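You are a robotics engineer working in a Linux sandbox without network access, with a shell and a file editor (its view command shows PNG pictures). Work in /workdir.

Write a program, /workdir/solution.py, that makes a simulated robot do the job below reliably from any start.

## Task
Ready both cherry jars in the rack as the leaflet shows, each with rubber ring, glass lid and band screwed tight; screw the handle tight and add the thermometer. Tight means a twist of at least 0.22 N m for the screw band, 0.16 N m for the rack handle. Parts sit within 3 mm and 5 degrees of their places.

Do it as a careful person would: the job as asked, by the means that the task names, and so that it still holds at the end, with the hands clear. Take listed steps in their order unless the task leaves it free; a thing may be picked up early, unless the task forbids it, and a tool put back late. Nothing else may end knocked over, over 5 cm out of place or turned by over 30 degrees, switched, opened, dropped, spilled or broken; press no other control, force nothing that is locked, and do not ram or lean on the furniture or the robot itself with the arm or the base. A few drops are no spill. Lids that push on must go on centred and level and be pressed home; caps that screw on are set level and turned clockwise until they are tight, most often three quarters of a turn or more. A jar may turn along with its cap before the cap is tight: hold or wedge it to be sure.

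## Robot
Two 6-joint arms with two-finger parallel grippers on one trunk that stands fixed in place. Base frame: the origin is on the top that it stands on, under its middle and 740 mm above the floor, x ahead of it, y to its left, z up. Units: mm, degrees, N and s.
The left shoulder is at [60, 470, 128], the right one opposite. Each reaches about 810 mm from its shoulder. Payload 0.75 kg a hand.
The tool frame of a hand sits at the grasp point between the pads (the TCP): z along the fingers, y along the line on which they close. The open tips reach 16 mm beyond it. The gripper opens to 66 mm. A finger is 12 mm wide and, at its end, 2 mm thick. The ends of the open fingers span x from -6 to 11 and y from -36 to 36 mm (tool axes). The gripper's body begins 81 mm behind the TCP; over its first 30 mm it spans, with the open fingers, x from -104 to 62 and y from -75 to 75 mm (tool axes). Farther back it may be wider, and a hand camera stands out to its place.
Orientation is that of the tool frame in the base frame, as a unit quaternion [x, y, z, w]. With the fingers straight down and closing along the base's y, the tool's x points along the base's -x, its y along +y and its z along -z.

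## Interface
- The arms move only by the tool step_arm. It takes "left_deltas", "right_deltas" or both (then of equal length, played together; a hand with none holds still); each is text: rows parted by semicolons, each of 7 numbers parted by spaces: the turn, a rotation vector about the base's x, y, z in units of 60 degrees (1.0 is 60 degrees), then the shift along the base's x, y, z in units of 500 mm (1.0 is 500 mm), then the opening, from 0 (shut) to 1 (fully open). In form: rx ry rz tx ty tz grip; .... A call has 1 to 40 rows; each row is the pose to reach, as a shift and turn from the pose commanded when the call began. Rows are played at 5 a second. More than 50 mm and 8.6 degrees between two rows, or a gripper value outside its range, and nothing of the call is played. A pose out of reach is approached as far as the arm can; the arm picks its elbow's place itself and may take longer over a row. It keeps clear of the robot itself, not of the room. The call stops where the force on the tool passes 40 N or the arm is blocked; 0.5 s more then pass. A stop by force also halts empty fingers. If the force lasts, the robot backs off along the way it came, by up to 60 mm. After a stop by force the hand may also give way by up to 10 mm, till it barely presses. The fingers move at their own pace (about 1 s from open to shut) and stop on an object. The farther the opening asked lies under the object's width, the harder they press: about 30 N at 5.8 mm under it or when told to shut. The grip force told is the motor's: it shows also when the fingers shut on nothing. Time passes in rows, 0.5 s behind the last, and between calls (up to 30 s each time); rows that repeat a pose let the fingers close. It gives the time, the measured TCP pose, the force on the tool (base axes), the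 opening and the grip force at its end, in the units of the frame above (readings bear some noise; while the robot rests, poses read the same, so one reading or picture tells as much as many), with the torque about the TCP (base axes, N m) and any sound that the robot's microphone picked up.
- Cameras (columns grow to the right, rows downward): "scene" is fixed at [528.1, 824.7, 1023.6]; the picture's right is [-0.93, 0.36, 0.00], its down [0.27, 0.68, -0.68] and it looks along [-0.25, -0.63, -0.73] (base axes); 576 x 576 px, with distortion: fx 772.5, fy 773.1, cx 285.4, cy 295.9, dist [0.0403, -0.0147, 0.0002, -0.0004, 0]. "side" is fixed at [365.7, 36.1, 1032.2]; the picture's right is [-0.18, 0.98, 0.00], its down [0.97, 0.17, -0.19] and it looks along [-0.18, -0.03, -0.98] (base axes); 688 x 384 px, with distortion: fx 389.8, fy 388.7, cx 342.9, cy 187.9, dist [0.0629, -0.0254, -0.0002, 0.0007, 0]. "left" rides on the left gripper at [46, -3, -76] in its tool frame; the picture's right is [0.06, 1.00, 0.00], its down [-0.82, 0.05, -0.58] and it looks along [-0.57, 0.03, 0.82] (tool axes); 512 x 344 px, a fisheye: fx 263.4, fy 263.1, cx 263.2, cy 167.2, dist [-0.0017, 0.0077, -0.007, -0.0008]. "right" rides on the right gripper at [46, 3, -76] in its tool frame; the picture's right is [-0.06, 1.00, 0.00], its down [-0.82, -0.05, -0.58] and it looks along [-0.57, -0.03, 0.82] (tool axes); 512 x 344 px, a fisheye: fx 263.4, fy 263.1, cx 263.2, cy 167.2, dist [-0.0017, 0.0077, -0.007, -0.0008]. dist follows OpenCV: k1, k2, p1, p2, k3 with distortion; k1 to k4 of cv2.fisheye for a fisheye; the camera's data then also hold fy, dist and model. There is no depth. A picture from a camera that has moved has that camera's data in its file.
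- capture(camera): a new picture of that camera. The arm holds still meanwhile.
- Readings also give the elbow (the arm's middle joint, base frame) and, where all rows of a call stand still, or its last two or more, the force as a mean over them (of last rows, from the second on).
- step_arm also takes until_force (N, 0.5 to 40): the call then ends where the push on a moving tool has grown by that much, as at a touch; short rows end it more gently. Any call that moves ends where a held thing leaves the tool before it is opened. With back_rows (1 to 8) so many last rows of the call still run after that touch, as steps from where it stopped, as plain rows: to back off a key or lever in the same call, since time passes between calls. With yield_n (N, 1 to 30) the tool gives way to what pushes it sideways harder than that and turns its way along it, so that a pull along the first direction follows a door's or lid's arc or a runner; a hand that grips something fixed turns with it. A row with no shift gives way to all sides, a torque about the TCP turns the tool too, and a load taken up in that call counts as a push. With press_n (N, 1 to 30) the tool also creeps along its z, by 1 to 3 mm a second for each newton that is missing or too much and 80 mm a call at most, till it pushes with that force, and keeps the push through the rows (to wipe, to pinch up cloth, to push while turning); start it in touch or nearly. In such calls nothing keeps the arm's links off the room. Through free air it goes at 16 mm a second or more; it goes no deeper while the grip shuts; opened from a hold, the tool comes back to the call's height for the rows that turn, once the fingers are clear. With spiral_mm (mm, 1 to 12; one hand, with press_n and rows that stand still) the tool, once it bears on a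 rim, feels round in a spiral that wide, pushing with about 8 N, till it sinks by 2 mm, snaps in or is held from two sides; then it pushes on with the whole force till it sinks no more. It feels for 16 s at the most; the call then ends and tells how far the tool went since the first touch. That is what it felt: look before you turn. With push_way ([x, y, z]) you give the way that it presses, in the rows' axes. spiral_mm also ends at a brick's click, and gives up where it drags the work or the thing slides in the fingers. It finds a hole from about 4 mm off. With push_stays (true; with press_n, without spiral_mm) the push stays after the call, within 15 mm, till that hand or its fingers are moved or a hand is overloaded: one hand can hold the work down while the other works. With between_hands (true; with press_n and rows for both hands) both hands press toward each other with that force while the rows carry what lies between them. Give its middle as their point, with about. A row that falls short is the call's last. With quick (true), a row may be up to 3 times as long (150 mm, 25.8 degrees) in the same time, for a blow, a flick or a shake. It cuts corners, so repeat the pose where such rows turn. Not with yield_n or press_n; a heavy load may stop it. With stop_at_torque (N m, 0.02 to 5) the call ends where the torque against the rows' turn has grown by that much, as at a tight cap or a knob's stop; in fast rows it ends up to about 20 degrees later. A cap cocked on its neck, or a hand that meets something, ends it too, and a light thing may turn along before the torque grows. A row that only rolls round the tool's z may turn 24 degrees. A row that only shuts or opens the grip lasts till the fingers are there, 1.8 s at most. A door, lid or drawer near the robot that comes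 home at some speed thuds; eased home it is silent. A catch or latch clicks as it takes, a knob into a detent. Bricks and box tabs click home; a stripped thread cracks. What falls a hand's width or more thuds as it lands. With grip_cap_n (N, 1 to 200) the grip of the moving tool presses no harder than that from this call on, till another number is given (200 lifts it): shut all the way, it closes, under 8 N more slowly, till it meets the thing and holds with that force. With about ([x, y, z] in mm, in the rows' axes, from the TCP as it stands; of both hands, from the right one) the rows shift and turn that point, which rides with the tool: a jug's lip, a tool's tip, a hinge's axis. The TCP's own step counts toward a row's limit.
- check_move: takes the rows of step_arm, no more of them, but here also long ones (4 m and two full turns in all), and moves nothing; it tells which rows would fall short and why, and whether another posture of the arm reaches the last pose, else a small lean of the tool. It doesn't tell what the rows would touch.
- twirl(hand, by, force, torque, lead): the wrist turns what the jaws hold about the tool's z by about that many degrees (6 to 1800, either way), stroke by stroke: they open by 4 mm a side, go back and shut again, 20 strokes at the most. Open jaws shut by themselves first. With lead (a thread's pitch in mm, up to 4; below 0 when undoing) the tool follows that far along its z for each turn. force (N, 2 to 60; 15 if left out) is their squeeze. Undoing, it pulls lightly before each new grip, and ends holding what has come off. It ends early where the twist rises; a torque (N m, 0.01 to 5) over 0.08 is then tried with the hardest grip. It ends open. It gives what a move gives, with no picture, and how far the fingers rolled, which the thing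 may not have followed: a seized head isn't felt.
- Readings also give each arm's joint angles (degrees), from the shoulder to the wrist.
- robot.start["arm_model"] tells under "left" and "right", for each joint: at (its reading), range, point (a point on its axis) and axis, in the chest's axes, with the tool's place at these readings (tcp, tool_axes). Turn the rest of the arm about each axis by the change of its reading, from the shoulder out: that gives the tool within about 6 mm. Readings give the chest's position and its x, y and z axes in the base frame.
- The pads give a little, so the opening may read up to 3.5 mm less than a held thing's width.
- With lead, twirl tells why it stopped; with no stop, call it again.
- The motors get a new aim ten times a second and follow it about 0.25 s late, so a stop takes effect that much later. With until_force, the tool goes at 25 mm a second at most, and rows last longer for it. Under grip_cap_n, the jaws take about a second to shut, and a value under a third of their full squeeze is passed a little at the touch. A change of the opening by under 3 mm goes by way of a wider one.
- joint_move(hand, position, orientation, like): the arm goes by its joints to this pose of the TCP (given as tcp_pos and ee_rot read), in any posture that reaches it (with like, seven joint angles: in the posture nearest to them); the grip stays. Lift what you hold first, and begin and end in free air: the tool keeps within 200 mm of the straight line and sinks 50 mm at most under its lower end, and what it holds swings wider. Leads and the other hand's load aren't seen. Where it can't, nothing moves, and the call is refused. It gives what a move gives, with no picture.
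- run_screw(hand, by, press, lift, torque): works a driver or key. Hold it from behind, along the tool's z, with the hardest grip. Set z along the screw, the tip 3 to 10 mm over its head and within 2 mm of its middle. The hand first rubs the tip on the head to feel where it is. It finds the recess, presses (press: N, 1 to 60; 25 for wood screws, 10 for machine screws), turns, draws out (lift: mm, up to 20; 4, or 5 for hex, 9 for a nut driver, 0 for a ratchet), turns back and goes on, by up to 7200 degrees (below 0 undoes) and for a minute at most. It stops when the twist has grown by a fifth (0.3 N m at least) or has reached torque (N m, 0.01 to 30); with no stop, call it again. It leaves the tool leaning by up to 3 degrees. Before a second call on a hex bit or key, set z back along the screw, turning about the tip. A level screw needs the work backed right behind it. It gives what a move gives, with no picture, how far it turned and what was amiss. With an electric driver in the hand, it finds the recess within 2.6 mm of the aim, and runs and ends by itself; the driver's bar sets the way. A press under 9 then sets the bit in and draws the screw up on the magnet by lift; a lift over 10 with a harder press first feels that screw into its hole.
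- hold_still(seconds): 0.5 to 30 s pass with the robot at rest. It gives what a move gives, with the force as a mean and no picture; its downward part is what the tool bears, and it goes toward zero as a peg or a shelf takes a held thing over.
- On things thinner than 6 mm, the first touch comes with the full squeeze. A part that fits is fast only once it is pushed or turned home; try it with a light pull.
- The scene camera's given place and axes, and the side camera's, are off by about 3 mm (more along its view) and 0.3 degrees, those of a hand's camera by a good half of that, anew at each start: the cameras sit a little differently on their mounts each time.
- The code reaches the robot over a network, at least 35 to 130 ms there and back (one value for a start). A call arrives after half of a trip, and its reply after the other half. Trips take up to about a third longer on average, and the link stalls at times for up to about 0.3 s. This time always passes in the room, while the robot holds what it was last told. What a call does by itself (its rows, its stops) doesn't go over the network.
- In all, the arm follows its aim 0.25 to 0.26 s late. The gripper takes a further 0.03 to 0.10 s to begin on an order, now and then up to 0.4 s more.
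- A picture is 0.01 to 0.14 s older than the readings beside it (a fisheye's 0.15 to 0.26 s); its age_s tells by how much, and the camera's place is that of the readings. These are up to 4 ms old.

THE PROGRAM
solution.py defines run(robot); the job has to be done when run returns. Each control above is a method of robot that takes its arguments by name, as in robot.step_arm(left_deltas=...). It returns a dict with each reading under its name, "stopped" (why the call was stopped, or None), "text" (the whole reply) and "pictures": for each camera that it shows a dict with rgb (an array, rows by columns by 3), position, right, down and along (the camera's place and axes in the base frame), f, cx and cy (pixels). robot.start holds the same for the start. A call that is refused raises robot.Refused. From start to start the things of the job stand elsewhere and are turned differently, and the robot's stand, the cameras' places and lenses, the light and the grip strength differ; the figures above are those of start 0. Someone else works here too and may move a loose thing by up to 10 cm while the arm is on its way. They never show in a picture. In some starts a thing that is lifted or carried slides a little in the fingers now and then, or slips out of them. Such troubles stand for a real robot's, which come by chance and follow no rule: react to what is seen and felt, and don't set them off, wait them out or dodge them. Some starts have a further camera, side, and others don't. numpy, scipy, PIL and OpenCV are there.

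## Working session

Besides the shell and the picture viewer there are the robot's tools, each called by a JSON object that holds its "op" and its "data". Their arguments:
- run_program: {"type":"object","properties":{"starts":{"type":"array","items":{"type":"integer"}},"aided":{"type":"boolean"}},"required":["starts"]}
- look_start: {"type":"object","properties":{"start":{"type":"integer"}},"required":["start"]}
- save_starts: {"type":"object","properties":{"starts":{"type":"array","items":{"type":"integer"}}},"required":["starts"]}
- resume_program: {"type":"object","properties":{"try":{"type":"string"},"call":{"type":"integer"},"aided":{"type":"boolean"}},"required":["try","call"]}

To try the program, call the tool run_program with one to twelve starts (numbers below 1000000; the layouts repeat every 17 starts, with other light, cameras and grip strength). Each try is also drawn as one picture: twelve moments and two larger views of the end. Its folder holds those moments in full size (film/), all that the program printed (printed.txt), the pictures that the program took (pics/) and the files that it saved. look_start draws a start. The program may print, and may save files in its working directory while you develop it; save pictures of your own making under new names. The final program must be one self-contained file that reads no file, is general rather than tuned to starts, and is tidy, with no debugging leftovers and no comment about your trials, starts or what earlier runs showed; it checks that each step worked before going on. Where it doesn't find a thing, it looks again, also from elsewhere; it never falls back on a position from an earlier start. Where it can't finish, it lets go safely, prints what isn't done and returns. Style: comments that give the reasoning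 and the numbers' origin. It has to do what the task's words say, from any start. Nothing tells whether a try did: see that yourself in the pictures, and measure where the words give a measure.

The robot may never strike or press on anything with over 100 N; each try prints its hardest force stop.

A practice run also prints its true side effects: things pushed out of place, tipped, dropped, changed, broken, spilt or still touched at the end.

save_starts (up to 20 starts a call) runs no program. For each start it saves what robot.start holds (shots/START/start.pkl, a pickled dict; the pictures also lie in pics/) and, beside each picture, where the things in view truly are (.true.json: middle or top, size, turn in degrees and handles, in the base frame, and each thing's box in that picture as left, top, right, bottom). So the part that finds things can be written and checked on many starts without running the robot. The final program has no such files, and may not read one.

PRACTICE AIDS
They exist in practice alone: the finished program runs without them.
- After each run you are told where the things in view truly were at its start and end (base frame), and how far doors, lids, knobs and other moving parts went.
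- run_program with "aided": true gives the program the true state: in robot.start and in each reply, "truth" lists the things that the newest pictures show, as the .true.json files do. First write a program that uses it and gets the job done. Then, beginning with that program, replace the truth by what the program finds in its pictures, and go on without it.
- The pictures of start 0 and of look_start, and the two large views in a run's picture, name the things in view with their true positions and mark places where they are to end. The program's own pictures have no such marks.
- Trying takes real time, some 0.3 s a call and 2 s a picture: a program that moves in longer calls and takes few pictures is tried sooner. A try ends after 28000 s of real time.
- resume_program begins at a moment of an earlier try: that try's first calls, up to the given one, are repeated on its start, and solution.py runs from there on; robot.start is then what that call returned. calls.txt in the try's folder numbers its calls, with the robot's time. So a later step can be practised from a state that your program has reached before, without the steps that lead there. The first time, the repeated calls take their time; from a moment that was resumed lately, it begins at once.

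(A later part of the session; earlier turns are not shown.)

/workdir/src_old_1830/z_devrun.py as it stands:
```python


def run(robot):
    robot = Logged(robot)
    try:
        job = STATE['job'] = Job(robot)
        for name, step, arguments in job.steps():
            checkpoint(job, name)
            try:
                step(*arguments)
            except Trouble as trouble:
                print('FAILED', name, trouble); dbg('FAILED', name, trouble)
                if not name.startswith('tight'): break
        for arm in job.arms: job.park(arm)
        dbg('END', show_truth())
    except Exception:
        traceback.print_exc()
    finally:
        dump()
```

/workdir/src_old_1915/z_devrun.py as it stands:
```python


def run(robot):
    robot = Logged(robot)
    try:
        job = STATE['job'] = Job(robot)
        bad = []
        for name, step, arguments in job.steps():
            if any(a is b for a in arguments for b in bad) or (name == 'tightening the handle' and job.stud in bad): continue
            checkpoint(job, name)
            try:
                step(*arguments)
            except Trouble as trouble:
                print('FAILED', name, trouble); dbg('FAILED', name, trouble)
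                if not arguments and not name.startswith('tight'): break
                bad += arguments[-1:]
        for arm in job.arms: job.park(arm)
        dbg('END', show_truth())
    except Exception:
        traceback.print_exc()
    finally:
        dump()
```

```bash
cd /workdir; cat src/f_plan.py src/dev_log.py src/g_place.py
```

```text
# ---------------------------------------------------------------- room to move

SAFE_HEIGHT = 215.0   # an empty hand's TCP at this height clears the tallest part by 30 mm
AMPLE = 16.0          # more clearance than this is no better
# The gripper's body (tool frame; least and greatest x, y, z): the fingers' rail, and across
# it the camera and the paddle opposite. The task gives their spans.
BODY = np.array([[[-40, -75, -129], [40, 75, -81]], [[0, -25, -155], [62, 25, -70]], [[-104, -40, -135], [0, 40, -81]]])
WRIST_RADIUS = 45.0
FOREARM_RADIUS = 32.0


def shell(foot, radius, height, axis=UP):
    """Points on the wall and the top of a cylinder, as an obstacle."""
    ring = radius * ROUND[::3] @ swing(UP, axis).T
    wall = [foot + h * axis + ring for h in np.linspace(0, height, int(height / 20) + 2)[1:]]
    return np.vstack(wall + [foot + height * axis + share * ring[::2] for share in (0.2, 0.6)])


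def stand(arms):
    """The robot's own stand: the leaning post in the middle, and each arm's foot and motor box."""
    origin = np.zeros(3)
    shells = [shell(origin, 45, 55), shell(origin, 28, 95), shell(85 * UP, 20, 420, unit(np.array([-0.33, 0, 1])))]
    for arm in arms:
        foot = at_height(arm.shoulder, 0)
        shells += [shell(foot, 100, 20), shell(foot, 62, 150), shell(foot - [110, 0, 0], 55, 80)]
    return np.vstack(shells)


def leaflet(side):
    """The room to leave for the leaflet, a card 265 mm tall that leans back by 36 degrees. It
    stands beyond the parts, on the side (1: ahead, -1: behind) that the rack's tube is not on."""
    return np.array([[152 + side * (200 + 0.73 * z), y, z] for y in range(-330, 331, 30) for z in range(0, 276, 25)])


def arm_shell(arm, p, axes, opening):
    """Points on a hand and its forearm, as an obstacle to the other arm."""
    points = [shell(-130 * UP, WRIST_RADIUS, 120, -UP)]
    for low, high in BODY:
        grid = np.stack(np.meshgrid(*[np.linspace(a, b, int((b - a) / 20) + 2) for a, b in zip(low, high)]), -1).reshape(-1, 3)
        points.append(grid[((grid == low) | (grid == high)).any(1)])
    for back in np.arange(0, 100, 15):
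        half = 8.5 + min(0.2 * back, 9)
        points.append([[2.5 + x, side * (opening / 2 + y), TIP - back]
                       for x in (-half, half) for y in (0, 3 + 0.45 * back) for side in (1, -1)])
    wrist, forearm = arm.forearm(p, axes)
    return np.vstack([p + np.vstack(points) @ axes.T, shell(wrist, FOREARM_RADIUS, STRETCHED / 2, -forearm)])


def clearance(arm, poses, opening, load, cloud):
    """Least gap between the obstacle points and the forearm, hand and load, over these poses."""
    wrist, forearm = (np.array(column)[:, None] for column in zip(*(arm.forearm(*pose) for pose in poses)))
    behind = np.clip(((wrist - cloud) * forearm).sum(2, keepdims=True), 0, STRETCHED / 2)
    gap = np.linalg.norm(wrist - behind * forearm - cloud, axis=2).min() - FOREARM_RADIUS
    p, axes = (np.array(column) for column in zip(*poses))
    v = ((cloud - p[:, None]) @ axes).reshape(-1, 3)
    v = v[(np.hypot(v[:, 0], v[:, 1]) < 150) & (v[:, 2] > -290)]
    x, y, z = v.T
    back, beside = TIP - z, abs(y) - opening / 2
    # Each solid is given by its distances beyond its faces.
    solids = [(abs(x - 2.5) - 8.5 - np.minimum(0.2 * back, 9), -beside, 0.9 * (beside - 3 - 0.45 * back), -back, back - 100),
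              (np.hypot(x, y) - WRIST_RADIUS, abs(z + 190) - 60)]
    solids += [np.maximum(low - v, v - high).T for low, high in BODY]
    if load:
        along = (v - load.foot) @ load.axis
        across = np.linalg.norm(np.cross(v - load.foot, load.axis), axis=1)
        solids.append((across - load.kind.radius, -along, along - load.kind.height))
    return min(np.max(faces, axis=0).min(initial=gap) for faces in solids)


def best_stance(arm, point, way, lean, opening, cloud, headings=None, least_gap=2.0):
    """The tool axes that leave the most room for work at `point`, or None. `way(axes)` gives
    the poses that the work takes; the camera looks from the last one."""
    outward = bearing(point - arm.shoulder)
    best, best_merit = None, -np.inf
    for heading in outward + np.arange(-150, 151, 10) * DEG if headings is None else headings:
        axes = pointing(heading, lean)
        poses = way(axes)
        if all(arm.reaches(*pose) for pose in poses):
            gap = clearance(arm, poses, opening, None, cloud)
            sight = np.linspace(poses[-1][0] + poses[-1][1] @ arm.mount, point, 30)[:-2]
            # Near its natural heading the arm is best calibrated and quickest.
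            merit = min(gap, np.linalg.norm(sight[:, None] - cloud, axis=2).min() - 3, AMPLE) - 1.5 * abs(wrap(heading - outward))
            if gap > least_gap and merit > best_merit:
                best, best_merit = axes, merit
    return best


def crossing(arm, corners, axes0, axes1, height, pace):
    """Poses for each leg of a way over these corners, no lower than `height` where the arm
    gets that high. The wrist rolls evenly, and never through its stop."""
    first, last = (np.array([arm.roll_for(p, axes), lean_of(axes), np.arcsin(axes[2, 1])])
                   for p, axes in ((corners[0], axes0), (corners[-1], axes1)))
    lengths = np.array([apart(a, b) + 1e-3 for a, b in zip(corners, corners[1:])])
    marks = np.r_[0, np.cumsum(lengths)] / lengths.sum()
    legs = []
    for a, b, begin, end in zip(corners, corners[1:], marks, marks[1:]):
        turn = (end - begin) * abs(last - first).sum()
        legs.append([])
        for t in np.r_[0, eased(max(np.linalg.norm(b - a) / pace, turn / (8 * DEG)))]:
            p, share = a + t * (b - a), begin + t * (end - begin)
            roll, lean, bank = first + share * (last - first)
            axes = pointing(bearing(p - arm.shoulder) + roll, lean, bank)
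            z = max(height, np.interp(share, (0, 1), (corners[0][2], corners[-1][2])))
            legs[-1].append((at_height(p, min(z, arm.ceiling(p, axes, SPARE))), axes))
    return legs


def route(arm, p, axes, cloud, pace, least_height):
    """The shortest way to a pose that leaves ample room: up, across (round one corner if need
    be) and down. Gives the poses of the legs across."""
    here, axes0 = arm.pose()
    middle = (here + p) / 2
    detours = [[]] + [[at_height(centre + radius * way, middle[2])] for way in ROUND[::6]
                      for centre, radius in ((p, 90), (here, 90), (middle, 60), (middle, 150))]
    options = [(sum(map(apart, [here] + via, via + [p])) + 80 * len(via) + sum(max(height - end[2], 0) for end in (here, p)), via, height)
               for via in detours for height in np.arange(max(least_height, min(here[2], p[2])), 400, 20)]
    # No way can have more room than its ends have. A hand that is hemmed in may still rise.
    risen = at_height(here, np.clip(arm.ceiling(here, axes0, SPARE), here[2], here[2] + 20))
    ends = [clearance(arm, [end], arm.opening, arm.load, cloud) for end in ((risen, axes0), (p, axes))]
    enough = min(AMPLE, min(ends) - 1)
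    best, best_gap = None, min(3.0, enough - 1)
    for _, via, height in sorted(options, key=lambda option: option[0]):
        legs = crossing(arm, [here] + via + [p], axes0, axes, height, pace)
        poses = sum(legs, [])
        # The hand may start a little beyond what is planned as its reach.
        if not all(arm.reaches(*pose, SPARE) for pose in poses if apart(pose[0], here) > 25):
            continue
        plumb = [(at_height(end, z), end_axes) for end, end_axes, top in ((here, axes0, poses[0][0]), (p, axes, poses[-1][0]))
                 for z in np.arange(end[2] + 20, top[2], 30)]
        gap = clearance(arm, poses + plumb, arm.opening, arm.load, cloud)
        if gap > best_gap:
            best, best_gap = legs, gap + 1
            if gap >= enough:
                break
    if best is None:
        raise Trouble("the %s arm finds no free way" % arm.side)
    return best


def travel(arm, p, axes, cloud, least_height=0.0):
    # An open jar is carried slowly, so that the juice does not slop.
    pace = 16.0 if arm.load and arm.load.kind is JAR else 28.0
    here, axes0 = arm.pose()
    if apart(here, p) < 12 and np.linalg.norm(turn_of(axes @ axes0.T)) < 15 * DEG:
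        return arm.go(p, axes, 6.0)
    legs = route(arm, p, axes, cloud, pace, least_height)
    if legs[0][0][0][2] > here[2] + 3:
        arm.go(*legs[0][0], 0.6 * pace)
    for leg in legs:
        arm.follow(leg[1:])
    if abs(legs[-1][-1][0][2] - p[2]) > 1:
        arm.go(p, axes, 0.6 * pace)

# ---------------------------------------------------------------- DEV ONLY
import pickle, sys, os, time, traceback
np.set_printoptions(precision=2, suppress=True, linewidth=250)
LOG = []
TRUTH = []
_F = open('dev.txt', 'w') if os.path.basename(os.getcwd()) != 'workdir' else sys.stdout
NAMES = {'jar': 'open jar of cherries', 'thermometer': 'bottling thermometer'}
def dbg(*a):
    print(len(LOG) - 1, *[round(float(x), 2) if isinstance(x, (float, np.floating)) else x for x in a], file=_F, flush=True)
def _truth(kind, p):
    T = [t for t in TRUTH if t['name'] == NAMES.get(kind.name, kind.name)]
    return min(T, key=lambda t: apart(t['centre'], p), default=None)
def truth_of(kind, p):
    t = _truth(kind, p)
    return t and (t['centre'], t['foot_top_z'], t['tilt'], t['yaw'])
def off_truth(part):
    t = _truth(part.kind, part.foot)
    return t and ('off', np.round(part.at(part.kind.height / 2) - t['centre'], 1), t['foot_top_z'], 'tilt', t['tilt'])
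def show_truth():
    return ' | '.join('%s %s y%s t%s' % (t['name'][-6:], [int(v) for v in t['centre']], t['yaw'], t['tilt']) for t in TRUTH if abs(t['centre'][1]) < 190 and t['name'] not in ('leaflet', 'handle holder', 'ring board'))
class Logged:
    def __init__(s, r):
        s.r = r; s.start = r.start; s.Refused = r.Refused; LOG.append(('start', {}, r.start)); TRUTH[:] = r.start.get('truth') or []
    def __getattr__(s, n):
        def f(**k):
            o = getattr(s.r, n)(**k); LOG.append((n, k, o))
            if o.get('truth'): TRUTH[:] = o['truth']
            if 'text' in o and 'chest axes' in o['text']:
                extra = [l for l in o['text'].split('\n') if not l.startswith(('t:', 'left_', 'right_', 'chest ', 'left joints', 'right joints'))]
                if extra or o['stopped']: dbg('TEXT', o['stopped'], extra)
            return o
        return f
STATE = {}
def dump():
    pickle.dump(LOG, open('log.pkl', 'wb'))
    job = STATE.get('job')
    if job: pickle.dump(({a.side: a.errors for a in job.arms}, job.rack), open('cal.pkl', 'wb'))
CHECK = {}
def checkpoint(job, name):
    dbg('#####', name, 't', next((o['t'] for n, k, o in LOG[::-1] if 't' in o), 0))
    CHECK[len(LOG) - 1] = pickle.dumps(dict(name=name, rack=job.rack, arms=[(a.errors, a.lead, a.asked_opening) for a in job.arms], fixtures=job.fixtures, boards=job.boards,
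        loose=[(p.kind.name, p.foot, p.support) for p in job.loose], parts=[[k.name for k in p.parts] for p in job.places]))
    if _F is not sys.stdout: pickle.dump(CHECK, open('check.pkl', 'wb'))


# ---------------------------------------------------------------- the workplace

# Where things may stand (x0, y0, x1, y1): between the arms' feet and within their reach.
TABLE = (-130, -460, 430, 460)
# Viewpoints over an arm's half of the table (x, distance from the middle): the first ones
# cover it, the further ones look into its corners and behind tall things.
VIEWPOINTS = [(270, 110), (280, 230), (170, 320), (60, 240), (170, 170)]
FURTHER_VIEWPOINTS = [(330, 330), (330, 170), (170, 60), (0, 200), (0, 300), (170, 240)]


class Place:
    """A place on the rack (in the rack's frame), and the parts fitted there so far."""

    def __init__(self, name, spot, mark=None):
        self.name, self.spot, self.parts, self.own_mark = name, np.array(spot, float), [], mark
        self.sunk = 0.0     # how far the top part has been screwed down

    @property
    def mark(self):
        """What shows the place best. An empty cup has only its holes."""
        if not self.parts:
            return self.own_mark
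        return RINGED_JAR if self.parts[-1] in (RING, LID) else self.parts[-1]


def plainly_shows(view, part):
    """Whether a part that stood there could not be overlooked in this view."""
    rim = part.top + 1.2 * part.kind.radius * ROUND
    return apart(view.p, part.top) < 0.7 * (view.p - part.top)[2] and view.shows(view.project(rim)).mean() > 0.8


def around(p, reach):
    return max(p[0] - reach, TABLE[0]), max(p[1] - reach, TABLE[1]), min(p[0] + reach, TABLE[2]), min(p[1] + reach, TABLE[3])


class Workplace:
    """What is known about the rack and the parts, and the looking that keeps it up to date."""

    def __init__(self, robot):
        self.arms = [Arm(robot, "left"), Arm(robot, "right")]
        self.fixtures, self.boards = [stand(self.arms)], []
        self.rack = None
        self.cups = [Place("first cup", (CUP_SPACING, 0, 0)), Place("second cup", (-CUP_SPACING, 0, 0))]
        self.stud, self.tube = Place("stud", (0, 0, 0), STUD), Place("tube", (0, -43.3, 0), TUBE)
        self.places = self.cups + [self.stud, self.tube]
        self.loose = []     # parts seen beside the rack; their support adds up over the views
        self.views, self.sightings, self.mounts = [], [], {}

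    def seated(self, place, kind):
        """A part of this kind as it belongs at a place."""
        return Part(kind, on_rack(self.rack, place.spot) + (kind.seat - place.sunk * (kind is place.mark)) * UP)

    def still_needed(self, kind):
        used = [place.parts.count(kind) for place in self.places] + [arm.load.kind is kind for arm in self.arms if arm.load]
        return kind.count - sum(used)

    def waiting(self, kind):
        """The best attested loose parts of a kind, as many as are still needed."""
        parts = sorted((part for part in self.loose if part.kind is kind), key=lambda part: -part.support)
        return parts[:self.still_needed(kind)]

    def missing(self):
        return [kind for kind in KINDS if len(self.waiting(kind)) < self.still_needed(kind)]

    def obstacles(self, but=None):
        """Points on everything that stands about, but for one loose part or place."""
        shells = list(self.fixtures)
        parts = [part for kind in KINDS for part in self.waiting(kind) if part is not but]
        if self.rack is not None:
            shells += [shell(on_rack(self.rack, cup.spot), 36, 28) for cup in self.cups if cup is not but]
            for place in self.places:
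                if place is not but:
                    parts += [self.seated(place, kind) for kind in place.parts + [TUBE] * (place is self.tube)]
        return np.vstack(shells + [shell(part.foot, part.kind.radius, part.kind.height, part.axis) for part in parts])

    def move(self, arm, p, axes, least_height=0.0):
        """Bring a hand to a pose. The other one leaves the middle of the table, unless it holds a jar."""
        other = self.arms[arm is self.arms[0]]
        if not other.holding:
            self.park(other)
        self.steer(arm, p, axes, least_height)

    def steer(self, arm, p, axes, least_height):
        other = self.arms[arm is self.arms[0]]
        travel(arm, p, axes, np.vstack([self.obstacles(), arm_shell(other, *other.pose(), other.opening)]), least_height)

    def park(self, arm):
        p = np.array([260, 450 * arm.sign, 260.0])
        if apart(arm.pose()[0], p) > 30:
            self.steer(arm, p, pointing(0), SAFE_HEIGHT)

    def in_rack(self, part):
        x, y, _ = abs((part.foot - at_height(self.rack, 0)) @ spin(UP * self.rack[2]))
        return x < 108 and y < 56

    def notice(self, view):
        """Bring the list of loose parts up to date from a view."""
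        area = around(view.p + 50 * flat(heading_of(view.tool)), 220)
        for kind in filter(self.still_needed, KINDS):
            seen = [part for part in spot(view, kind, area) if not self.in_rack(part)]
            for old in [part for part in self.loose if part.kind is kind]:
                new = min(seen, key=lambda part: apart(part.foot, old.foot), default=None)
                if new and apart(new.foot, old.foot) < 25:
                    seen.remove(new)
                    old.foot, old.support = new.foot, min(old.support + new.support, 2.5)
                elif plainly_shows(view, old):
                    old.support *= 0.25
            self.loose += seen
        self.loose = [part for part in self.loose if part.support > 0.2]

    def survey(self, arm, viewpoints, until=None):
        """Look down from high over each viewpoint, or only until a kind is no longer missing."""
        for x, out in viewpoints:
            axes = pointing(-arm.sign * 90 * DEG, -15 * DEG)
            p = np.array([x, out * arm.sign, 245.0])
            if until and until not in self.missing():
                return
            if arm.reaches(p, axes) and clearance(arm, [(p, axes)], FULL_OPEN, None, self.obstacles()) > AMPLE:
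                self.move(arm, p, axes, SAFE_HEIGHT)
                if arm.asked_opening < FULL_OPEN:
                    arm.grip(FULL_OPEN)
                self.notice(arm.look())

    def overlook(self, arm, turn, lean, height, slant, least_height):
        """A view of the whole rack, or None if the arm does not get there. In degrees: turn from the
        arm's natural heading, lean, how far the rack lies off the plumb line; the camera's height."""
        target = np.array([170.0, 0, 0]) if self.rack is None else at_height(self.rack, 0)
        heading = bearing(target - arm.shoulder) + turn * DEG
        axes = pointing(heading, lean * DEG)
        p = target + height * (UP - np.tan(slant * DEG) * flat(heading)) - axes @ arm.mount
        if arm.reaches(p, axes) and clearance(arm, [(p, axes)], FULL_OPEN, None, self.obstacles()) > AMPLE:
            self.move(arm, p, axes, least_height)
            return arm.look()
        return None

    def sight_rack(self, arm, plan, least_height):
        """Take calibration pictures of the rack's holes from the plan's viewpoints."""
        for viewpoint in plan:
            view = self.overlook(arm, *viewpoint, least_height)
            if view is None:
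                continue
            self.views.append(view)
            if arm not in self.mounts:
                self.mounts[arm] = fit_mount(arm, [view])
            match = match_holes(view, self.rack)
            dbg(arm.side, viewpoint, match and (match[0], len(match[1])))
            if match:
                self.rack = match[0] if self.rack is None else self.rack
                self.sightings.append((view, *match[1:]))
        self.mounts[arm] = fit_mount(arm, [view for view in self.views if view.arm is arm])
        self.refit()

    def refit(self):
        """Calibrate, leaving out sightings that the others contradict."""
        while self.sightings:
            self.rack, errors = calibrate(self.arms, self.mounts, self.sightings, self.rack)
            dbg('rack', self.rack[:2], self.rack[2] / DEG, np.array(errors))
            if max(errors) < 1.2:
                break
            del self.sightings[int(np.argmax(errors))]

    def find_tube(self):
        """Turn the rack's frame, and the holes' numbers with it, so that the tube is on its right."""
        for view, _, _ in self.sightings:
            view.place()
        votes = [sum(has_colour(Part(TUBE, on_rack(self.rack, side * self.tube.spot)), view) for view, _, _ in self.sightings)
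                 for side in (1, -1)]
        dbg('tube', votes)
        if votes[1] > votes[0]:
            self.rack = self.rack + [0, 0, np.pi]
            opposite = np.linalg.norm((HOLES[:, None] + HOLES)[..., :2], axis=2).argmin(1)
            self.sightings = [(view, opposite[numbers], pixels) for view, numbers, pixels in self.sightings]

    def get_bearings(self):
        """Calibrate both arms and find the parts: first from over everything, then from closer."""
        for arm in self.arms:
            self.park(arm)
        for arm in self.arms:
            self.sight_rack(arm, [(0, 5, 310, 30), (-70, 10, 295, 22), (-30, -5, 300, 18), (0, 20, 290, 38),
                                  (30, -5, 300, 18), (70, 10, 295, 22)], SAFE_HEIGHT)
            if self.rack is None:
                raise Trouble("the rack is not to be seen")
            self.survey(arm, VIEWPOINTS)
        self.find_tube()
        self.fixtures.append(leaflet(np.sign(-np.sin(self.rack[2]))))
        for kind in KINDS:
            for arm in self.arms:
                self.survey(arm, FURTHER_VIEWPOINTS, kind)
        # The block that handle and thermometer stand in, and the board that the rings lie on.
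        self.fixtures += [shell(at_height(part.foot, 0), 42, 40) for part in self.waiting(HANDLE) + self.waiting(THERMOMETER)]
        self.boards = [shell(at_height(part.foot, 0), 48, 17) for part in self.waiting(RING)]
        for arm in self.arms[::-1]:
            self.sight_rack(arm, [(-60, 5, 240, 20), (-20, 15, 210, 30), (0, 0, 220, 15), (20, 15, 210, 30), (60, 5, 240, 20)], 0)
        for part in self.loose: dbg(part.kind.name, part.foot, part.support, off_truth(part))

    def locate(self, view, place, behind=None):
        """The foot of a place's axis as this view shows it, or None. `behind` a held part,
        only a look close to where the place should be can be trusted."""
        guess, mark = on_rack(self.rack, place.spot), place.mark
        if mark is None:
            match = holes_near(view, self.rack, 8)
            dbg('locate holes', match and (len(match[0]), match[2]))
            return guess + match[2] if match else None
        if mark is STUD:
            # Little shows of the stud, so let the tube beside it tell where to look.
            tube = self.locate(view, self.tube, behind)
            if tube is None:
                return None
            guess += tube - on_rack(self.rack, self.tube.spot)
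            part = measure(Part(STUD, guess), [view], shift=(1, 1, 0.05), windows=(3, 2, 2), behind=behind)
            dbg('locate stud', part.foot - guess, part.support)
            return part.foot if part.support > 0.4 else guess
        # The arm knows its height over the rack to half a millimetre.
        height = mark.seat - place.sunk
        part = measure(Part(mark, guess + height * UP), [view], shift=(4, 4, 1 if place.sunk else 0.4),
                       windows=(4, 2, 2) if behind else (9, 4, 2, 2), behind=behind)
        dbg('locate', mark.name, part.foot - guess - height * UP, part.support, off_truth(part))
        if part.support < 0.55 and not behind:
            part = next(iter(spot(view, mark, around(guess, 25), height)), part)
            dbg('   again', part.foot - guess - height * UP, part.support)
        return part.foot - height * UP if part.support >= 0.55 and (behind or has_colour(part, view)) else None

    def adopt(self, place, found):
        """Take the rack to stand where a hand has just seen one of its places."""
        if found is not None:
            self.rack = self.rack + at_height(found - on_rack(self.rack, place.spot), 0)
        return found is not None

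    def rack_in(self, view):
        """The rack as a view from above shows it, wherever it has been pushed, or None."""
        if not any(cup.parts for cup in self.cups):
            match = match_holes(view, self.rack)
            return match and match[0]
        seen = [(place.spot, part.foot) for place in self.cups + [self.tube] if place.mark
                for part in spot(view, place.mark, around(self.rack, 190), place.mark.seat - place.sunk)]
        dbg('rack_in', [(spot[:2], foot[:2]) for spot, foot in seen])
        # Any two marks at the right distance give the rack; the cups give it best.
        for (a, there_a), (b, there_b) in sorted(combinations(seen, 2), key=lambda pair: -apart(pair[0][0], pair[1][0])):
            turn = bearing(there_a - there_b) - bearing(a - b)
            if apart(a, b) > 0 and abs(apart(a, b) - apart(there_a, there_b)) < 4 and np.cos(turn - self.rack[2]) > 0.5:
                return np.r_[(there_a + there_b - spin(UP * turn) @ (a + b))[:2] / 2, turn]
        return None

    def find_rack(self, arm):
        """Bring the rack's place and bearing up to date, from the first view that shows it."""
        arm.grip(FULL_OPEN)
        for turn in (35, -35, 80, -80):
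            view = self.overlook(arm, turn, -5, 320, 15, 0)
            rack = view and self.rack_in(view)
            if rack is not None:
                dbg('RACK', rack[:2], rack[2] / DEG, 'moved', rack[:2] - self.rack[:2], wrap(rack[2] - self.rack[2]) / DEG, show_truth()[:34])
                self.rack = rack
                return
        dbg('RACK not found')

    def sight(self, arm, place, opening, p, axes):
        """Look at a place from this pose, and from a higher one if need be."""
        arm.grip(opening)
        for higher in (0, 30):
            self.move(arm, *arm.raised(p, axes, higher))
            if self.adopt(place, self.locate(arm.look(), place)):
                return
        self.find_rack(arm)
        raise Trouble("the %s is not where it was" % place.name)
```

```bash
cd /workdir; cat src/h_job.py src/z_devrun.py
```

```text
# ---------------------------------------------------------------- the job

HOVER = 11.0            # a part is lined up this far over what it goes onto
LAST_BIT = 8.0          # the fingers feel their way down this much of a grasp
# Sideways offsets to try, one after the other, when a part does not go in.
SEARCH = [np.zeros(3)] * 2 + list(1.1 * ROUND[[0, 24, 12, 36]]) + list(2 * ROUND[[6, 30, 18, 42, 0, 24, 12, 36]])
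# The holding hand takes the jar's body from the side with this point of its pads, at this
# height: its camera then clears the table, and its paddle the hand that screws.
HOLD_POINT, HOLD_HEIGHT, STAND_OFF = np.array([2.5, 0, 9]), 69.0, 36.0
# A thread's pitch and length (mm), and the torque readings at which it is tight enough and at
# which to stop: the task's twist, the wrist's friction of up to 0.05 N m, and a margin.
Thread = namedtuple("Thread", "pitch length enough aim")
THREADS = {BAND.name: Thread(4.2, 6.5, 0.27, 0.33), HANDLE.name: Thread(1.25, 4.9, 0.22, 0.27)}


def hold_for(kind, lean):
    """A part of this kind as a hand with this lean holds it, in the tool frame."""
    axis = UP @ pointing(0, lean)
    return Part(kind, kind.pinch - kind.waist * axis, axis)


def opening_for(kind, room):
    """The opening that leaves this much room on each side of a part."""
    return min(kind.width + 2 * room, FULL_OPEN)


def over(kind):
    """How far over its grip the hand has to be for the fingertips to clear a part."""
    return kind.height - kind.waist + TIP - kind.pinch[2] + 12


def pose_over(arm, part, axes, height):
    """The pose `height` over the one in which the fingers grip a part with these axes."""
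    last = min(height, LAST_BIT)
    return arm.raised(part.at(part.kind.waist) - axes @ part.kind.pinch + last * UP, axes, height - last)


def pose_with(load, foot, axes):
    """The pose in which a held part has its foot at this place."""
    return foot - axes @ load.foot, axes


def poses_at(arm, part, axes):
    """The poses in which a hand has brought a part to its seat, halfway in and over its entry, and
    the one from which it looks there first. The picture ends 2 degrees behind the fingers'
    line, so a hand that leans has to stand back for that."""
    kind, lean, ahead = part.kind, lean_of(axes), flat(heading_of(axes))
    poses = [pose_with(hold_for(kind, lean), part.at(height), axes) for height in (0, kind.entry / 2, kind.entry + HOVER)]
    sight = part.at(kind.entry) - poses[-1][0] - axes @ arm.mount
    return poses + [(poses[-1][0] - max(-sight[2] * np.tan(lean + 6 * DEG) - sight @ ahead, 0) * ahead, axes)]


class Job(Workplace):
    """The leaflet's steps."""

    def stance_for(self, arm, part, lean, headings=None):
        """The tool's axes for picking a part up with this lean, or None."""
        return best_stance(arm, part.top, lambda axes: [pose_over(arm, part, axes, height) for height in (0, 30, 60)],
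                           lean, opening_for(part.kind, 12), self.obstacles(part), headings)

    def choose(self, kind, place):
        """An arm, the part that it is to take, and the tool's axes at the place. The part has
        to stay upright, so the hand leans the same at both ends, no more than the reach demands."""
        seated, cloud = self.seated(place, kind), self.obstacles(place)
        pairs = sorted(((arm, part) for arm in self.arms for part in self.waiting(kind)),
                       key=lambda pair: apart(pair[0].shoulder, pair[1].foot) - 200 * pair[1].support)
        # Beyond 36 degrees, the fingers' backs would meet the table beside a low part.
        for least_gap, lean in product((7, 2), np.arange(0, 61 if kind.height > 100 else 37, 2) * DEG):
            for arm, part in pairs:
                axes = best_stance(arm, seated.at(kind.entry), lambda axes: poses_at(arm, seated, axes),
                                   lean, opening_for(kind, 6), cloud, least_gap=least_gap)
                if axes is not None and self.stance_for(arm, part, lean) is not None:
                    return arm, part, axes
        raise Trouble("no %s is within reach" % kind.name)

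    def pick(self, arm, part, lean):
        """Look closely at a loose part and take it."""
        kind, before = part.kind, part.foot
        axes = self.stance_for(arm, part, lean)
        dbg('pick', kind.name, part.foot, 'heading %.0f' % (heading_of(axes) / DEG))
        self.move(arm, *pose_over(arm, part, axes, over(kind) + 60))
        arm.grip(FULL_OPEN)
        view = arm.look()
        self.notice(view)
        axes = None
        if kind is RING:    # the fingers have to come down beside the board's ribs
            axes = self.stance_for(arm, part, lean, across_ribs(view, part) + np.add.outer([-90, 90], np.arange(-30, 31, 10)).ravel() * DEG)
        if axes is None:
            axes = self.stance_for(arm, part, lean)
        if part not in self.waiting(kind) or apart(part.foot, before) > 20 or axes is None:
            raise Trouble("the %s has been moved" % kind.name)
        self.move(arm, *pose_over(arm, part, axes, over(kind)))
        view = arm.look()
        found = measure(part, [view], shift=(5, 5, 2.5))
        dbg('close', found.foot, found.foot - part.foot, found.support, off_truth(found))
        if found.support < 0.5 or not has_colour(found, view):
            self.loose.remove(part)
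            self.notice(view)
            raise Trouble("the %s has been moved" % kind.name)
        self.grasp(arm, found, axes, 12)
        self.loose.remove(part)
        arm.origin = found, arm.pose()[1]
        self.lift(arm, found)

    def grasp(self, arm, part, axes, room):
        """Come down round a part and grip it."""
        kind = part.kind
        pinch, waist = np.array(kind.pinch), part.at(kind.waist)
        arm.asked_opening = opening_for(kind, room)
        if apart(arm.where(pinch), waist) > 4:
            arm.go(*pose_over(arm, part, axes, (arm.where(pinch) - waist)[2] - 2), 4.0)
        arm.go(*pose_over(arm, part, axes, LAST_BIT), 6.0)
        arm.lower(pinch, waist)
        if arm.where(pinch)[2] > waist[2] + 2.5:
            raise Trouble("the fingers do not get down round the %s" % kind.name)
        arm.grip(0, grip_cap_n=kind.squeeze)
        arm.rest(2)
        dbg('gripped', arm.opening, arm.where(pinch) - waist, 'turn', turn_of(arm.pose()[1] @ axes.T) / DEG)
        if abs(arm.opening - kind.width) > 4:
            raise Trouble("the fingers missed the %s" % kind.name)

    def lift(self, arm, part):
        """Lift a gripped part clear. The pads have centred it and set it square to them."""
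        kind, part = part.kind, part.into(*arm.pose())
        axis = unit(part.axis * [1, 0, 1])
        arm.load = Part(kind, part.at(kind.waist) * [1, 0, 1] - kind.waist * axis, axis)
        arm.rise(45 if kind.stem else 25, 8.0)

    def check_load(self, arm, view, stem=False):
        """Measure how the part sits in the fingers now: it may have slid, or swung between the pads.
        How a long part has swung shows only by its `stem`."""
        kind, best = arm.load.kind, None
        if abs(arm.opening - kind.width) > 5:
            raise Trouble("the %s slipped out of the fingers" % kind.name)
        tilt = (1.5 if stem else 0.01 if kind.stem else 3 if kind is RING else 0.5) * DEG
        pivots = [] if kind is LID else [1, -1, 2, -2, 4, -4]     # the lid's one faint rim tells no tilt
        for slide, pivot in [(slide, 0) for slide in (0, 3, -3, 7)] + [(0, pivot) for pivot in pivots]:
            axis = spin([0, pivot * (1.5 * tilt if kind.stem else 3.5 * DEG), 0]) @ arm.load.axis
            guess = Part(kind, arm.load.at(kind.waist - slide) - kind.waist * axis, axis).out_of(view.tcp, view.tool)
            part = measure(guess, [view], shift=(2, 2, 2), tilt=tilt, walls=kind.walls + kind.stem * stem,
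                           windows=(5 if stem else 9, 4, 2, 2))
            if best is None or part.support > best.support + 0.08:
                best = part
            if best.support > 0.7:
                break
        new = best.into(view.tcp, view.tool)
        dbg('in hand', new.foot, new.foot - arm.load.foot, 'top', new.top - arm.load.top, 'tilt', best.tilt / DEG, best.support, off_truth(best))
        if best.support < 0.3:
            raise Trouble("the %s sits badly in the fingers" % kind.name)
        arm.load = new
        return best

    def check_stem(self, arm, near, axes):
        """Measure a held long part. Its steel mirrors whatever is round it, so do that over
        the bare table, as `near` as may be to a place."""
        cloud = np.vstack([self.obstacles(), shell(at_height(self.rack, 0), 50, 8)] + self.boards)
        spots = [np.array([x, y, 25.0]) for x in range(20, 290, 20) for y in range(-330, 331, 20)]
        for middle in sorted(spots, key=lambda middle: apart(middle, near)):
            # The camera sees the stem against the 60 mm of table beyond it.
            pose = pose_with(arm.load, middle - 25 * flat(heading_of(axes)), axes)
            if np.linalg.norm((cloud - middle)[:, :2], axis=1).min() > 48 and arm.reaches(*arm.raised(*pose, 0)) \
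                    and clearance(arm, [pose], arm.opening, arm.load, cloud) > AMPLE:
                self.move(arm, *pose)
                self.check_load(arm, arm.look(), stem=True)
                return

    def insert(self, arm, place, axes):
        """Set the held part onto its seat."""
        kind, planned = arm.load.kind, axes

        def aim():
            goal = self.seated(place, kind).foot + offset
            return goal + kind.drop * UP, pose_with(arm.load, goal + (kind.entry + HOVER) * UP, axes)

        for count, offset in enumerate(SEARCH):
            if kind.stem and count == 0 and int(self.rack[0] * 100) % 2: offset = 4.5 * flat(self.rack[0] * 100); dbg('deliberate', offset)
            if kind.stem:
                self.check_stem(arm, aim()[0], axes)
            else:
                self.move(arm, *aim()[1])
                view = arm.look()
                part = self.check_load(arm, view)
                # Part and place in one picture: the arm's errors drop out. A jar hides its cup.
                if kind is not JAR:
                    self.adopt(place, self.locate(view, place, part))
            axes = swing(axes @ arm.load.axis, UP) @ axes
            goal, hover = aim()
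            if angle_between(axes[:, 2], planned[:, 2]) > 9 * DEG:
                raise Trouble("the %s has swung in the fingers" % kind.name)
            if angle_between(axes[:, 2], arm.pose()[1][:, 2]) > 2 * DEG or apart(arm.where(arm.load.foot), goal) > 4:
                self.move(arm, *hover)
            if not arm.lower(arm.load.foot, goal, kind.entry - kind.drop, 0.6) and kind.stem:
                arm.seek()
            dbg('inserted', kind.name, arm.where(arm.load.foot) - goal, arm.force, truth_of(kind, goal))
            if arm.where(arm.load.foot)[2] < kind.seat + kind.home:
                part = self.check_load(arm, arm.look())
                # A part that has caught on one side has swung instead of going in.
                highest = part.foot[2] + kind.radius * np.sin(part.tilt)
                dbg('highest', highest - kind.seat, part.foot - goal, show_truth())
                if highest < kind.seat + kind.home and apart(part.foot, goal) < 7:
                    return
            arm.rise(max(goal[2] + kind.entry + HOVER - arm.where(arm.load.foot)[2], 5), 5.0)
        raise Trouble("the %s does not go into its place" % kind.name)

    def let_go(self, arm, kind):
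        arm.load = None
        arm.grip(opening_for(kind, 6))
        arm.rise(over(kind) + 2, 6.0)

    def put_back(self, arm):
        """Return the held part to where it was taken."""
        (origin, axes), kind = arm.origin, arm.load.kind
        # A long part goes back into its hole in the block, and slides down the last 20 mm of it.
        # A short one that has swung lands on its edge and falls flat.
        gate, drop = (14, 20) if kind.stem else (0, 1 + kind.radius * np.sin(angle_between(axes @ arm.load.axis, UP)))
        for offset in SEARCH:
            goal = origin.foot + offset + drop * UP
            self.move(arm, *arm.raised(*pose_with(arm.load, goal, axes), gate + HOVER))
            if arm.lower(arm.load.foot, goal, gate) or not kind.stem:
                break
        self.let_go(arm, kind)
        self.loose.append(Part(kind, origin.foot, support=2.0))

    def misfit(self, view, place, kind):
        """A part that has just been let go, if it is not level and on its seat."""
        guess = self.seated(place, kind)
        # Only the two rims of ring and band tell a tilt; a long part's top leans by its play.
        part = measure(guess, [view], shift=(3, 3, 2), tilt=(3 if kind in (RING, BAND) else 0.01) * DEG)
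        dbg('SITS', kind.name, part.top - guess.top, 'tilt', part.tilt / DEG, part.support, has_colour(part, view), off_truth(part))
        if part.support < 0.5 and not has_colour(part, view):
            raise Trouble("the %s has fallen off" % kind.name)
        amiss = part.top[2] > guess.top[2] + 3.2 or part.tilt > 5 * DEG or apart(part.top, guess.top) > (10 if kind.stem else 5)
        return part if amiss and part.support > 0.4 else None

    def settle(self, arm, place, axes):
        """Put the held part in its place and let go; take it up again if it does not sit well."""
        kind = arm.load.kind
        for _ in range(3):
            self.insert(arm, place, axes)
            if kind is HANDLE:      # it would not stand before its thread has caught
                for goal in [arm.where(arm.load.foot)] * 3:
                    arm.wind(arm.load.foot, 12 * DEG, goal)
            self.let_go(arm, kind)
            part = self.misfit(arm.look(), place, kind)
            if part is None:
                return
            dbg('MISFIT', show_truth())
            self.grasp(arm, part, arm.pose()[1], 6)
            self.lift(arm, part)
        raise Trouble("the %s does not sit well" % kind.name)

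    def recover(self, arm):
        """After a mishap, get clear, and empty the hand."""
        arm.rest(5)
        if arm.load and abs(arm.opening - arm.load.kind.width) > 5:
            arm.load = None
        if not arm.load:
            arm.grip(FULL_OPEN)
        arm.rise(40, 8.0)
        if arm.load:
            self.put_back(arm)

    def fit(self, kind, place):
        """Bring a part of this kind to a place."""
        arm = None
        for _ in range(6):
            try:
                for viewpoints in (VIEWPOINTS, FURTHER_VIEWPOINTS):
                    for looker in sorted(self.arms, key=lambda looker: looker is not arm):
                        self.survey(looker, viewpoints, kind)
                arm, part, axes = self.choose(kind, place)
                dbg('=====', kind.name, place.name, arm.side, heading_of(axes) / DEG, lean_of(axes) / DEG)
                self.sight(arm, place, opening_for(kind, 6), *poses_at(arm, self.seated(place, kind), axes)[-1])
                self.pick(arm, part, lean_of(axes))
                self.settle(arm, place, axes)
                place.parts.append(kind)
                return
            except Trouble as trouble:
                dbg('TROUBLE', trouble, show_truth())
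                last = trouble
                if arm:
                    self.recover(arm)
        raise last

    def fit_both(self, kind):
        """The far cup first, so that nothing has to pass over the near one's stack."""
        source = np.mean([part.foot for part in self.waiting(kind)] or [np.zeros(3)], axis=0)
        for cup in sorted(self.cups, key=lambda cup: -apart(on_rack(self.rack, cup.spot), source)):
            checkpoint(self, 'fit %s %s' % (kind.name, cup.name))
            self.fit(kind, cup)

    def stroke_for(self, arm, part, cloud):
        """The clockwise stroke on a part that leaves the most room, and among those the longest:
        (merit, clearance, the tool's axes every 10 degrees of it). The hand leans only if it must."""
        kind = part.kind
        for lean in np.arange(0, 31, 3) * DEG:
            way = [pointing(bearing(part.foot - arm.shoulder) + turn * DEG, lean) for turn in range(140, -141, -10)]
            poses = [[pose_over(arm, part, axes, height) for height in (-6, 12)] for axes in way]
            gaps = [min(clearance(arm, pair, opening_for(kind, 6), None, cloud), 12) if all(arm.reaches(*pose) for pose in pair) else -99
                    for pair in poses]
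            merit, first, last = max((min(gaps[a:b]) + 0.15 * (b - a), a, b) for a in range(len(way)) for b in range(a + 7, len(way) + 1))
            if merit > -50:
                break
        return merit - 0.5 * lean / DEG, min(gaps[first:last]), way[first:last]

    def holds_for(self, arm, cup):
        """The ways for a hand to take a cup's jar from the side, the best first: (clearance, TCP, axes)."""
        cloud, holds = np.vstack([self.obstacles(cup)] + self.boards), []
        for lean, heading in product((84 * DEG, 78 * DEG), np.arange(0, 360, 6) * DEG):
            axes = pointing(heading, lean)
            p = on_rack(self.rack, cup.spot) + HOLD_HEIGHT * UP - axes @ HOLD_POINT
            back = p - STAND_OFF * flat(heading)
            way = [(p, axes), (back, axes), (back + 50 * UP, axes), (back + 100 * UP, axes)]
            if all(arm.reaches(*pose) for pose in way):
                holds.append((clearance(arm, way, FULL_OPEN, None, cloud), p, axes))
        return sorted(holds, key=lambda hold: -min(hold[0], 25) - 60 * lean_of(hold[2]))

    def plan_hold(self, place):
        """The arm that holds, the cup whose jar it holds and its axes; the arm that screws and its stroke."""
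        part, cloud, plans = self.seated(place, place.mark), self.obstacles(place), []
        cups = [place] if place in self.cups else self.cups
        for cup, (holder, screwer) in product(cups, (self.arms, self.arms[::-1])):
            for gap, p, axes in self.holds_for(holder, cup)[:12 if cup is place else 3]:
                merit, room, stroke = self.stroke_for(screwer, part, np.vstack([cloud, arm_shell(holder, p, axes, 58)]))
                if min(gap, room) > 2:
                    plans.append((merit + min(gap - room, 0) + 0.1 * min(gap, 25), holder, cup, axes, screwer, stroke))
        if not plans:
            raise Trouble("the hands find no room to hold a jar and screw the %s" % part.kind.name)
        merit, holder, cup, axes, screwer, stroke = max(plans, key=lambda plan: plan[0])
        dbg('===== hold', holder.side, cup.name, 'merit %.0f heading %.0f lean %.0f roll %.0f' % (merit, heading_of(axes) / DEG, lean_of(axes) / DEG, holder.roll_for(part.foot, axes) / DEG),
            screwer.side, 'roll %.0f lean %.0f stroke %d' % (screwer.roll_for(part.foot, stroke[0]) / DEG, lean_of(stroke[0]) / DEG, 10 * len(stroke) - 10))
        return max(plans, key=lambda plan: plan[0])[1:]

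    def hold_jar(self, arm, cup, axes):
        """Take the jar's body from the side."""
        p = on_rack(self.rack, cup.spot) + HOLD_HEIGHT * UP - axes @ HOLD_POINT
        back = STAND_OFF * flat(heading_of(axes))
        arm.grip(FULL_OPEN)
        self.move(arm, p - back + 10 * UP, axes, 170)
        arm.go(p - back, axes, 5.0)
        arm.holding = True
        arm.go(p - back / 2, axes, 5.0)
        arm.go(p, axes, 5.0)
        arm.grip(0, grip_cap_n=200)
        arm.rest(2)
        dbg('holds', arm.opening, arm.pose()[0] - p, arm.force)
        if abs(arm.opening - 2 * JAR.radius) > 4:
            raise Trouble("the fingers missed the jar")

    def release_jar(self, arm):
        if arm.holding:
            arm.grip(FULL_OPEN)
            p, axes = arm.pose()
            arm.go(p - (STAND_OFF + 4) * flat(heading_of(axes)), axes, 5.0)
            arm.holding = False

    def twist_on(self, arm, place, span, twist):
        """One stroke on the gripped top part of a place. Gives the twist at its end; `twist` is the last one's."""
        kind, thread = place.mark, THREADS[place.mark.name]
        goal = at_height(on_rack(self.rack, place.spot), arm.where(kind.pinch)[2])
        while span > 1 * DEG and twist < thread.aim:
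            # At the thread's end the twist rises by 0.05 N m a degree, so the steps get short.
            step = min(span, (3 if twist > 0.12 else 8 if place.sunk > 0.85 * thread.length else 24) * DEG)
            sinks = thread.pitch * step / (2 * np.pi)
            goal, span, place.sunk = goal - sinks * UP, span - step, min(place.sunk + sinks, thread.length)
            arm.wind(kind.pinch, step, goal)
            twist = arm.twist()
            if twist > thread.enough - 0.06:
                twist = arm.twist(4)
            dbg('  wind %.0f twist %.2f' % (span / DEG, twist), arm.force, arm.opening, arm.where(kind.pinch) - goal)
        return twist

    def screw(self, arm, place, stroke):
        """Turn the top part of a place clockwise, stroke by stroke, until it is tight."""
        kind, thread, span = place.mark, THREADS[place.mark.name], (len(stroke) - 1) * 10 * DEG
        self.sight(arm, place, opening_for(kind, 6), *pose_over(arm, self.seated(place, kind), stroke[0], over(kind)))
        twist = 0.0
        # Twice the thread's turns are allowed: it may catch late, or the pads may slip.
        for _ in range(int(4 * np.pi * thread.length / thread.pitch / span) + 2):
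            self.grasp(arm, self.seated(place, kind), stroke[0], 6)
            before, twist = twist, self.twist_on(arm, place, span, twist)
            # Where the pads slip before the aim is reached, two strokes that were enough will do.
            if twist >= thread.aim or min(before, twist) >= thread.enough:
                self.let_go(arm, kind)
                dbg('TIGHT', before, twist, place.sunk, show_truth())
                return
            arm.grip(opening_for(kind, 6))
            part = self.seated(place, kind)
            arm.follow([pose_over(arm, part, axes, min(4 + 4 * k, 14)) for k, axes in enumerate(stroke[::-1])])
            self.adopt(place, self.locate(arm.look(), place))
            dbg('stroke', show_truth())
        raise Trouble("the %s does not get tight" % kind.name)

    def tighten(self, place):
        """Screw the top part of a place tight, while the other hand keeps jar and rack from turning."""
        checkpoint(self, 'tighten ' + place.name)
        for _ in range(3):
            holder, cup, axes, screwer, stroke = self.plan_hold(place)
            try:
                self.find_rack(holder)
                self.hold_jar(holder, cup, axes)
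                return self.screw(screwer, place, stroke)
            except Trouble as trouble:
                dbg('TROUBLE', trouble, show_truth())
                last = trouble
                self.recover(screwer)
            finally:
                self.park(screwer)
                self.release_jar(holder)
        raise last

    def clear_hands(self):
        """Leave both hands empty and away from the work, as far as that can be done."""
        for arm in sorted(self.arms, key=lambda arm: arm.holding):
            for action in [self.release_jar] + [self.recover] * bool(arm.load) + [self.park]:
                try:
                    action(arm)
                except Trouble as trouble:
                    print("While clearing the hands:", trouble)

    def steps(self):
        """The leaflet's steps in their order: what is to be done, and how."""
        return [("finding the rack and the parts", self.get_bearings),
                ("jars into the rack", lambda: self.fit_both(JAR)),
                ("rubber rings onto the jars", lambda: self.fit_both(RING)),
                ("glass lids onto the jars", lambda: self.fit_both(LID)),
                ("screw bands onto the jars", lambda: self.fit_both(BAND)),
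                ("first band tight", lambda: self.tighten(self.cups[0])),
                ("second band tight", lambda: self.tighten(self.cups[1])),
                ("handle onto its stud", lambda: self.fit(HANDLE, self.stud)),
                ("handle tight", lambda: self.tighten(self.stud)),
                ("thermometer into its tube", lambda: self.fit(THERMOMETER, self.tube))]


def run(robot):
    robot = Logged(robot)
    try:
        job = STATE['job'] = Job(robot)
        for name, step in job.steps():
            checkpoint(job, name)
            try:
                step()
            except Trouble as trouble:
                print('FAILED', name, trouble); dbg('FAILED', name, trouble)
                if name.startswith('finding'): break
        job.clear_hands()
        dbg('END', show_truth())
    except Exception:
        traceback.print_exc()
    finally:
        dump()
```

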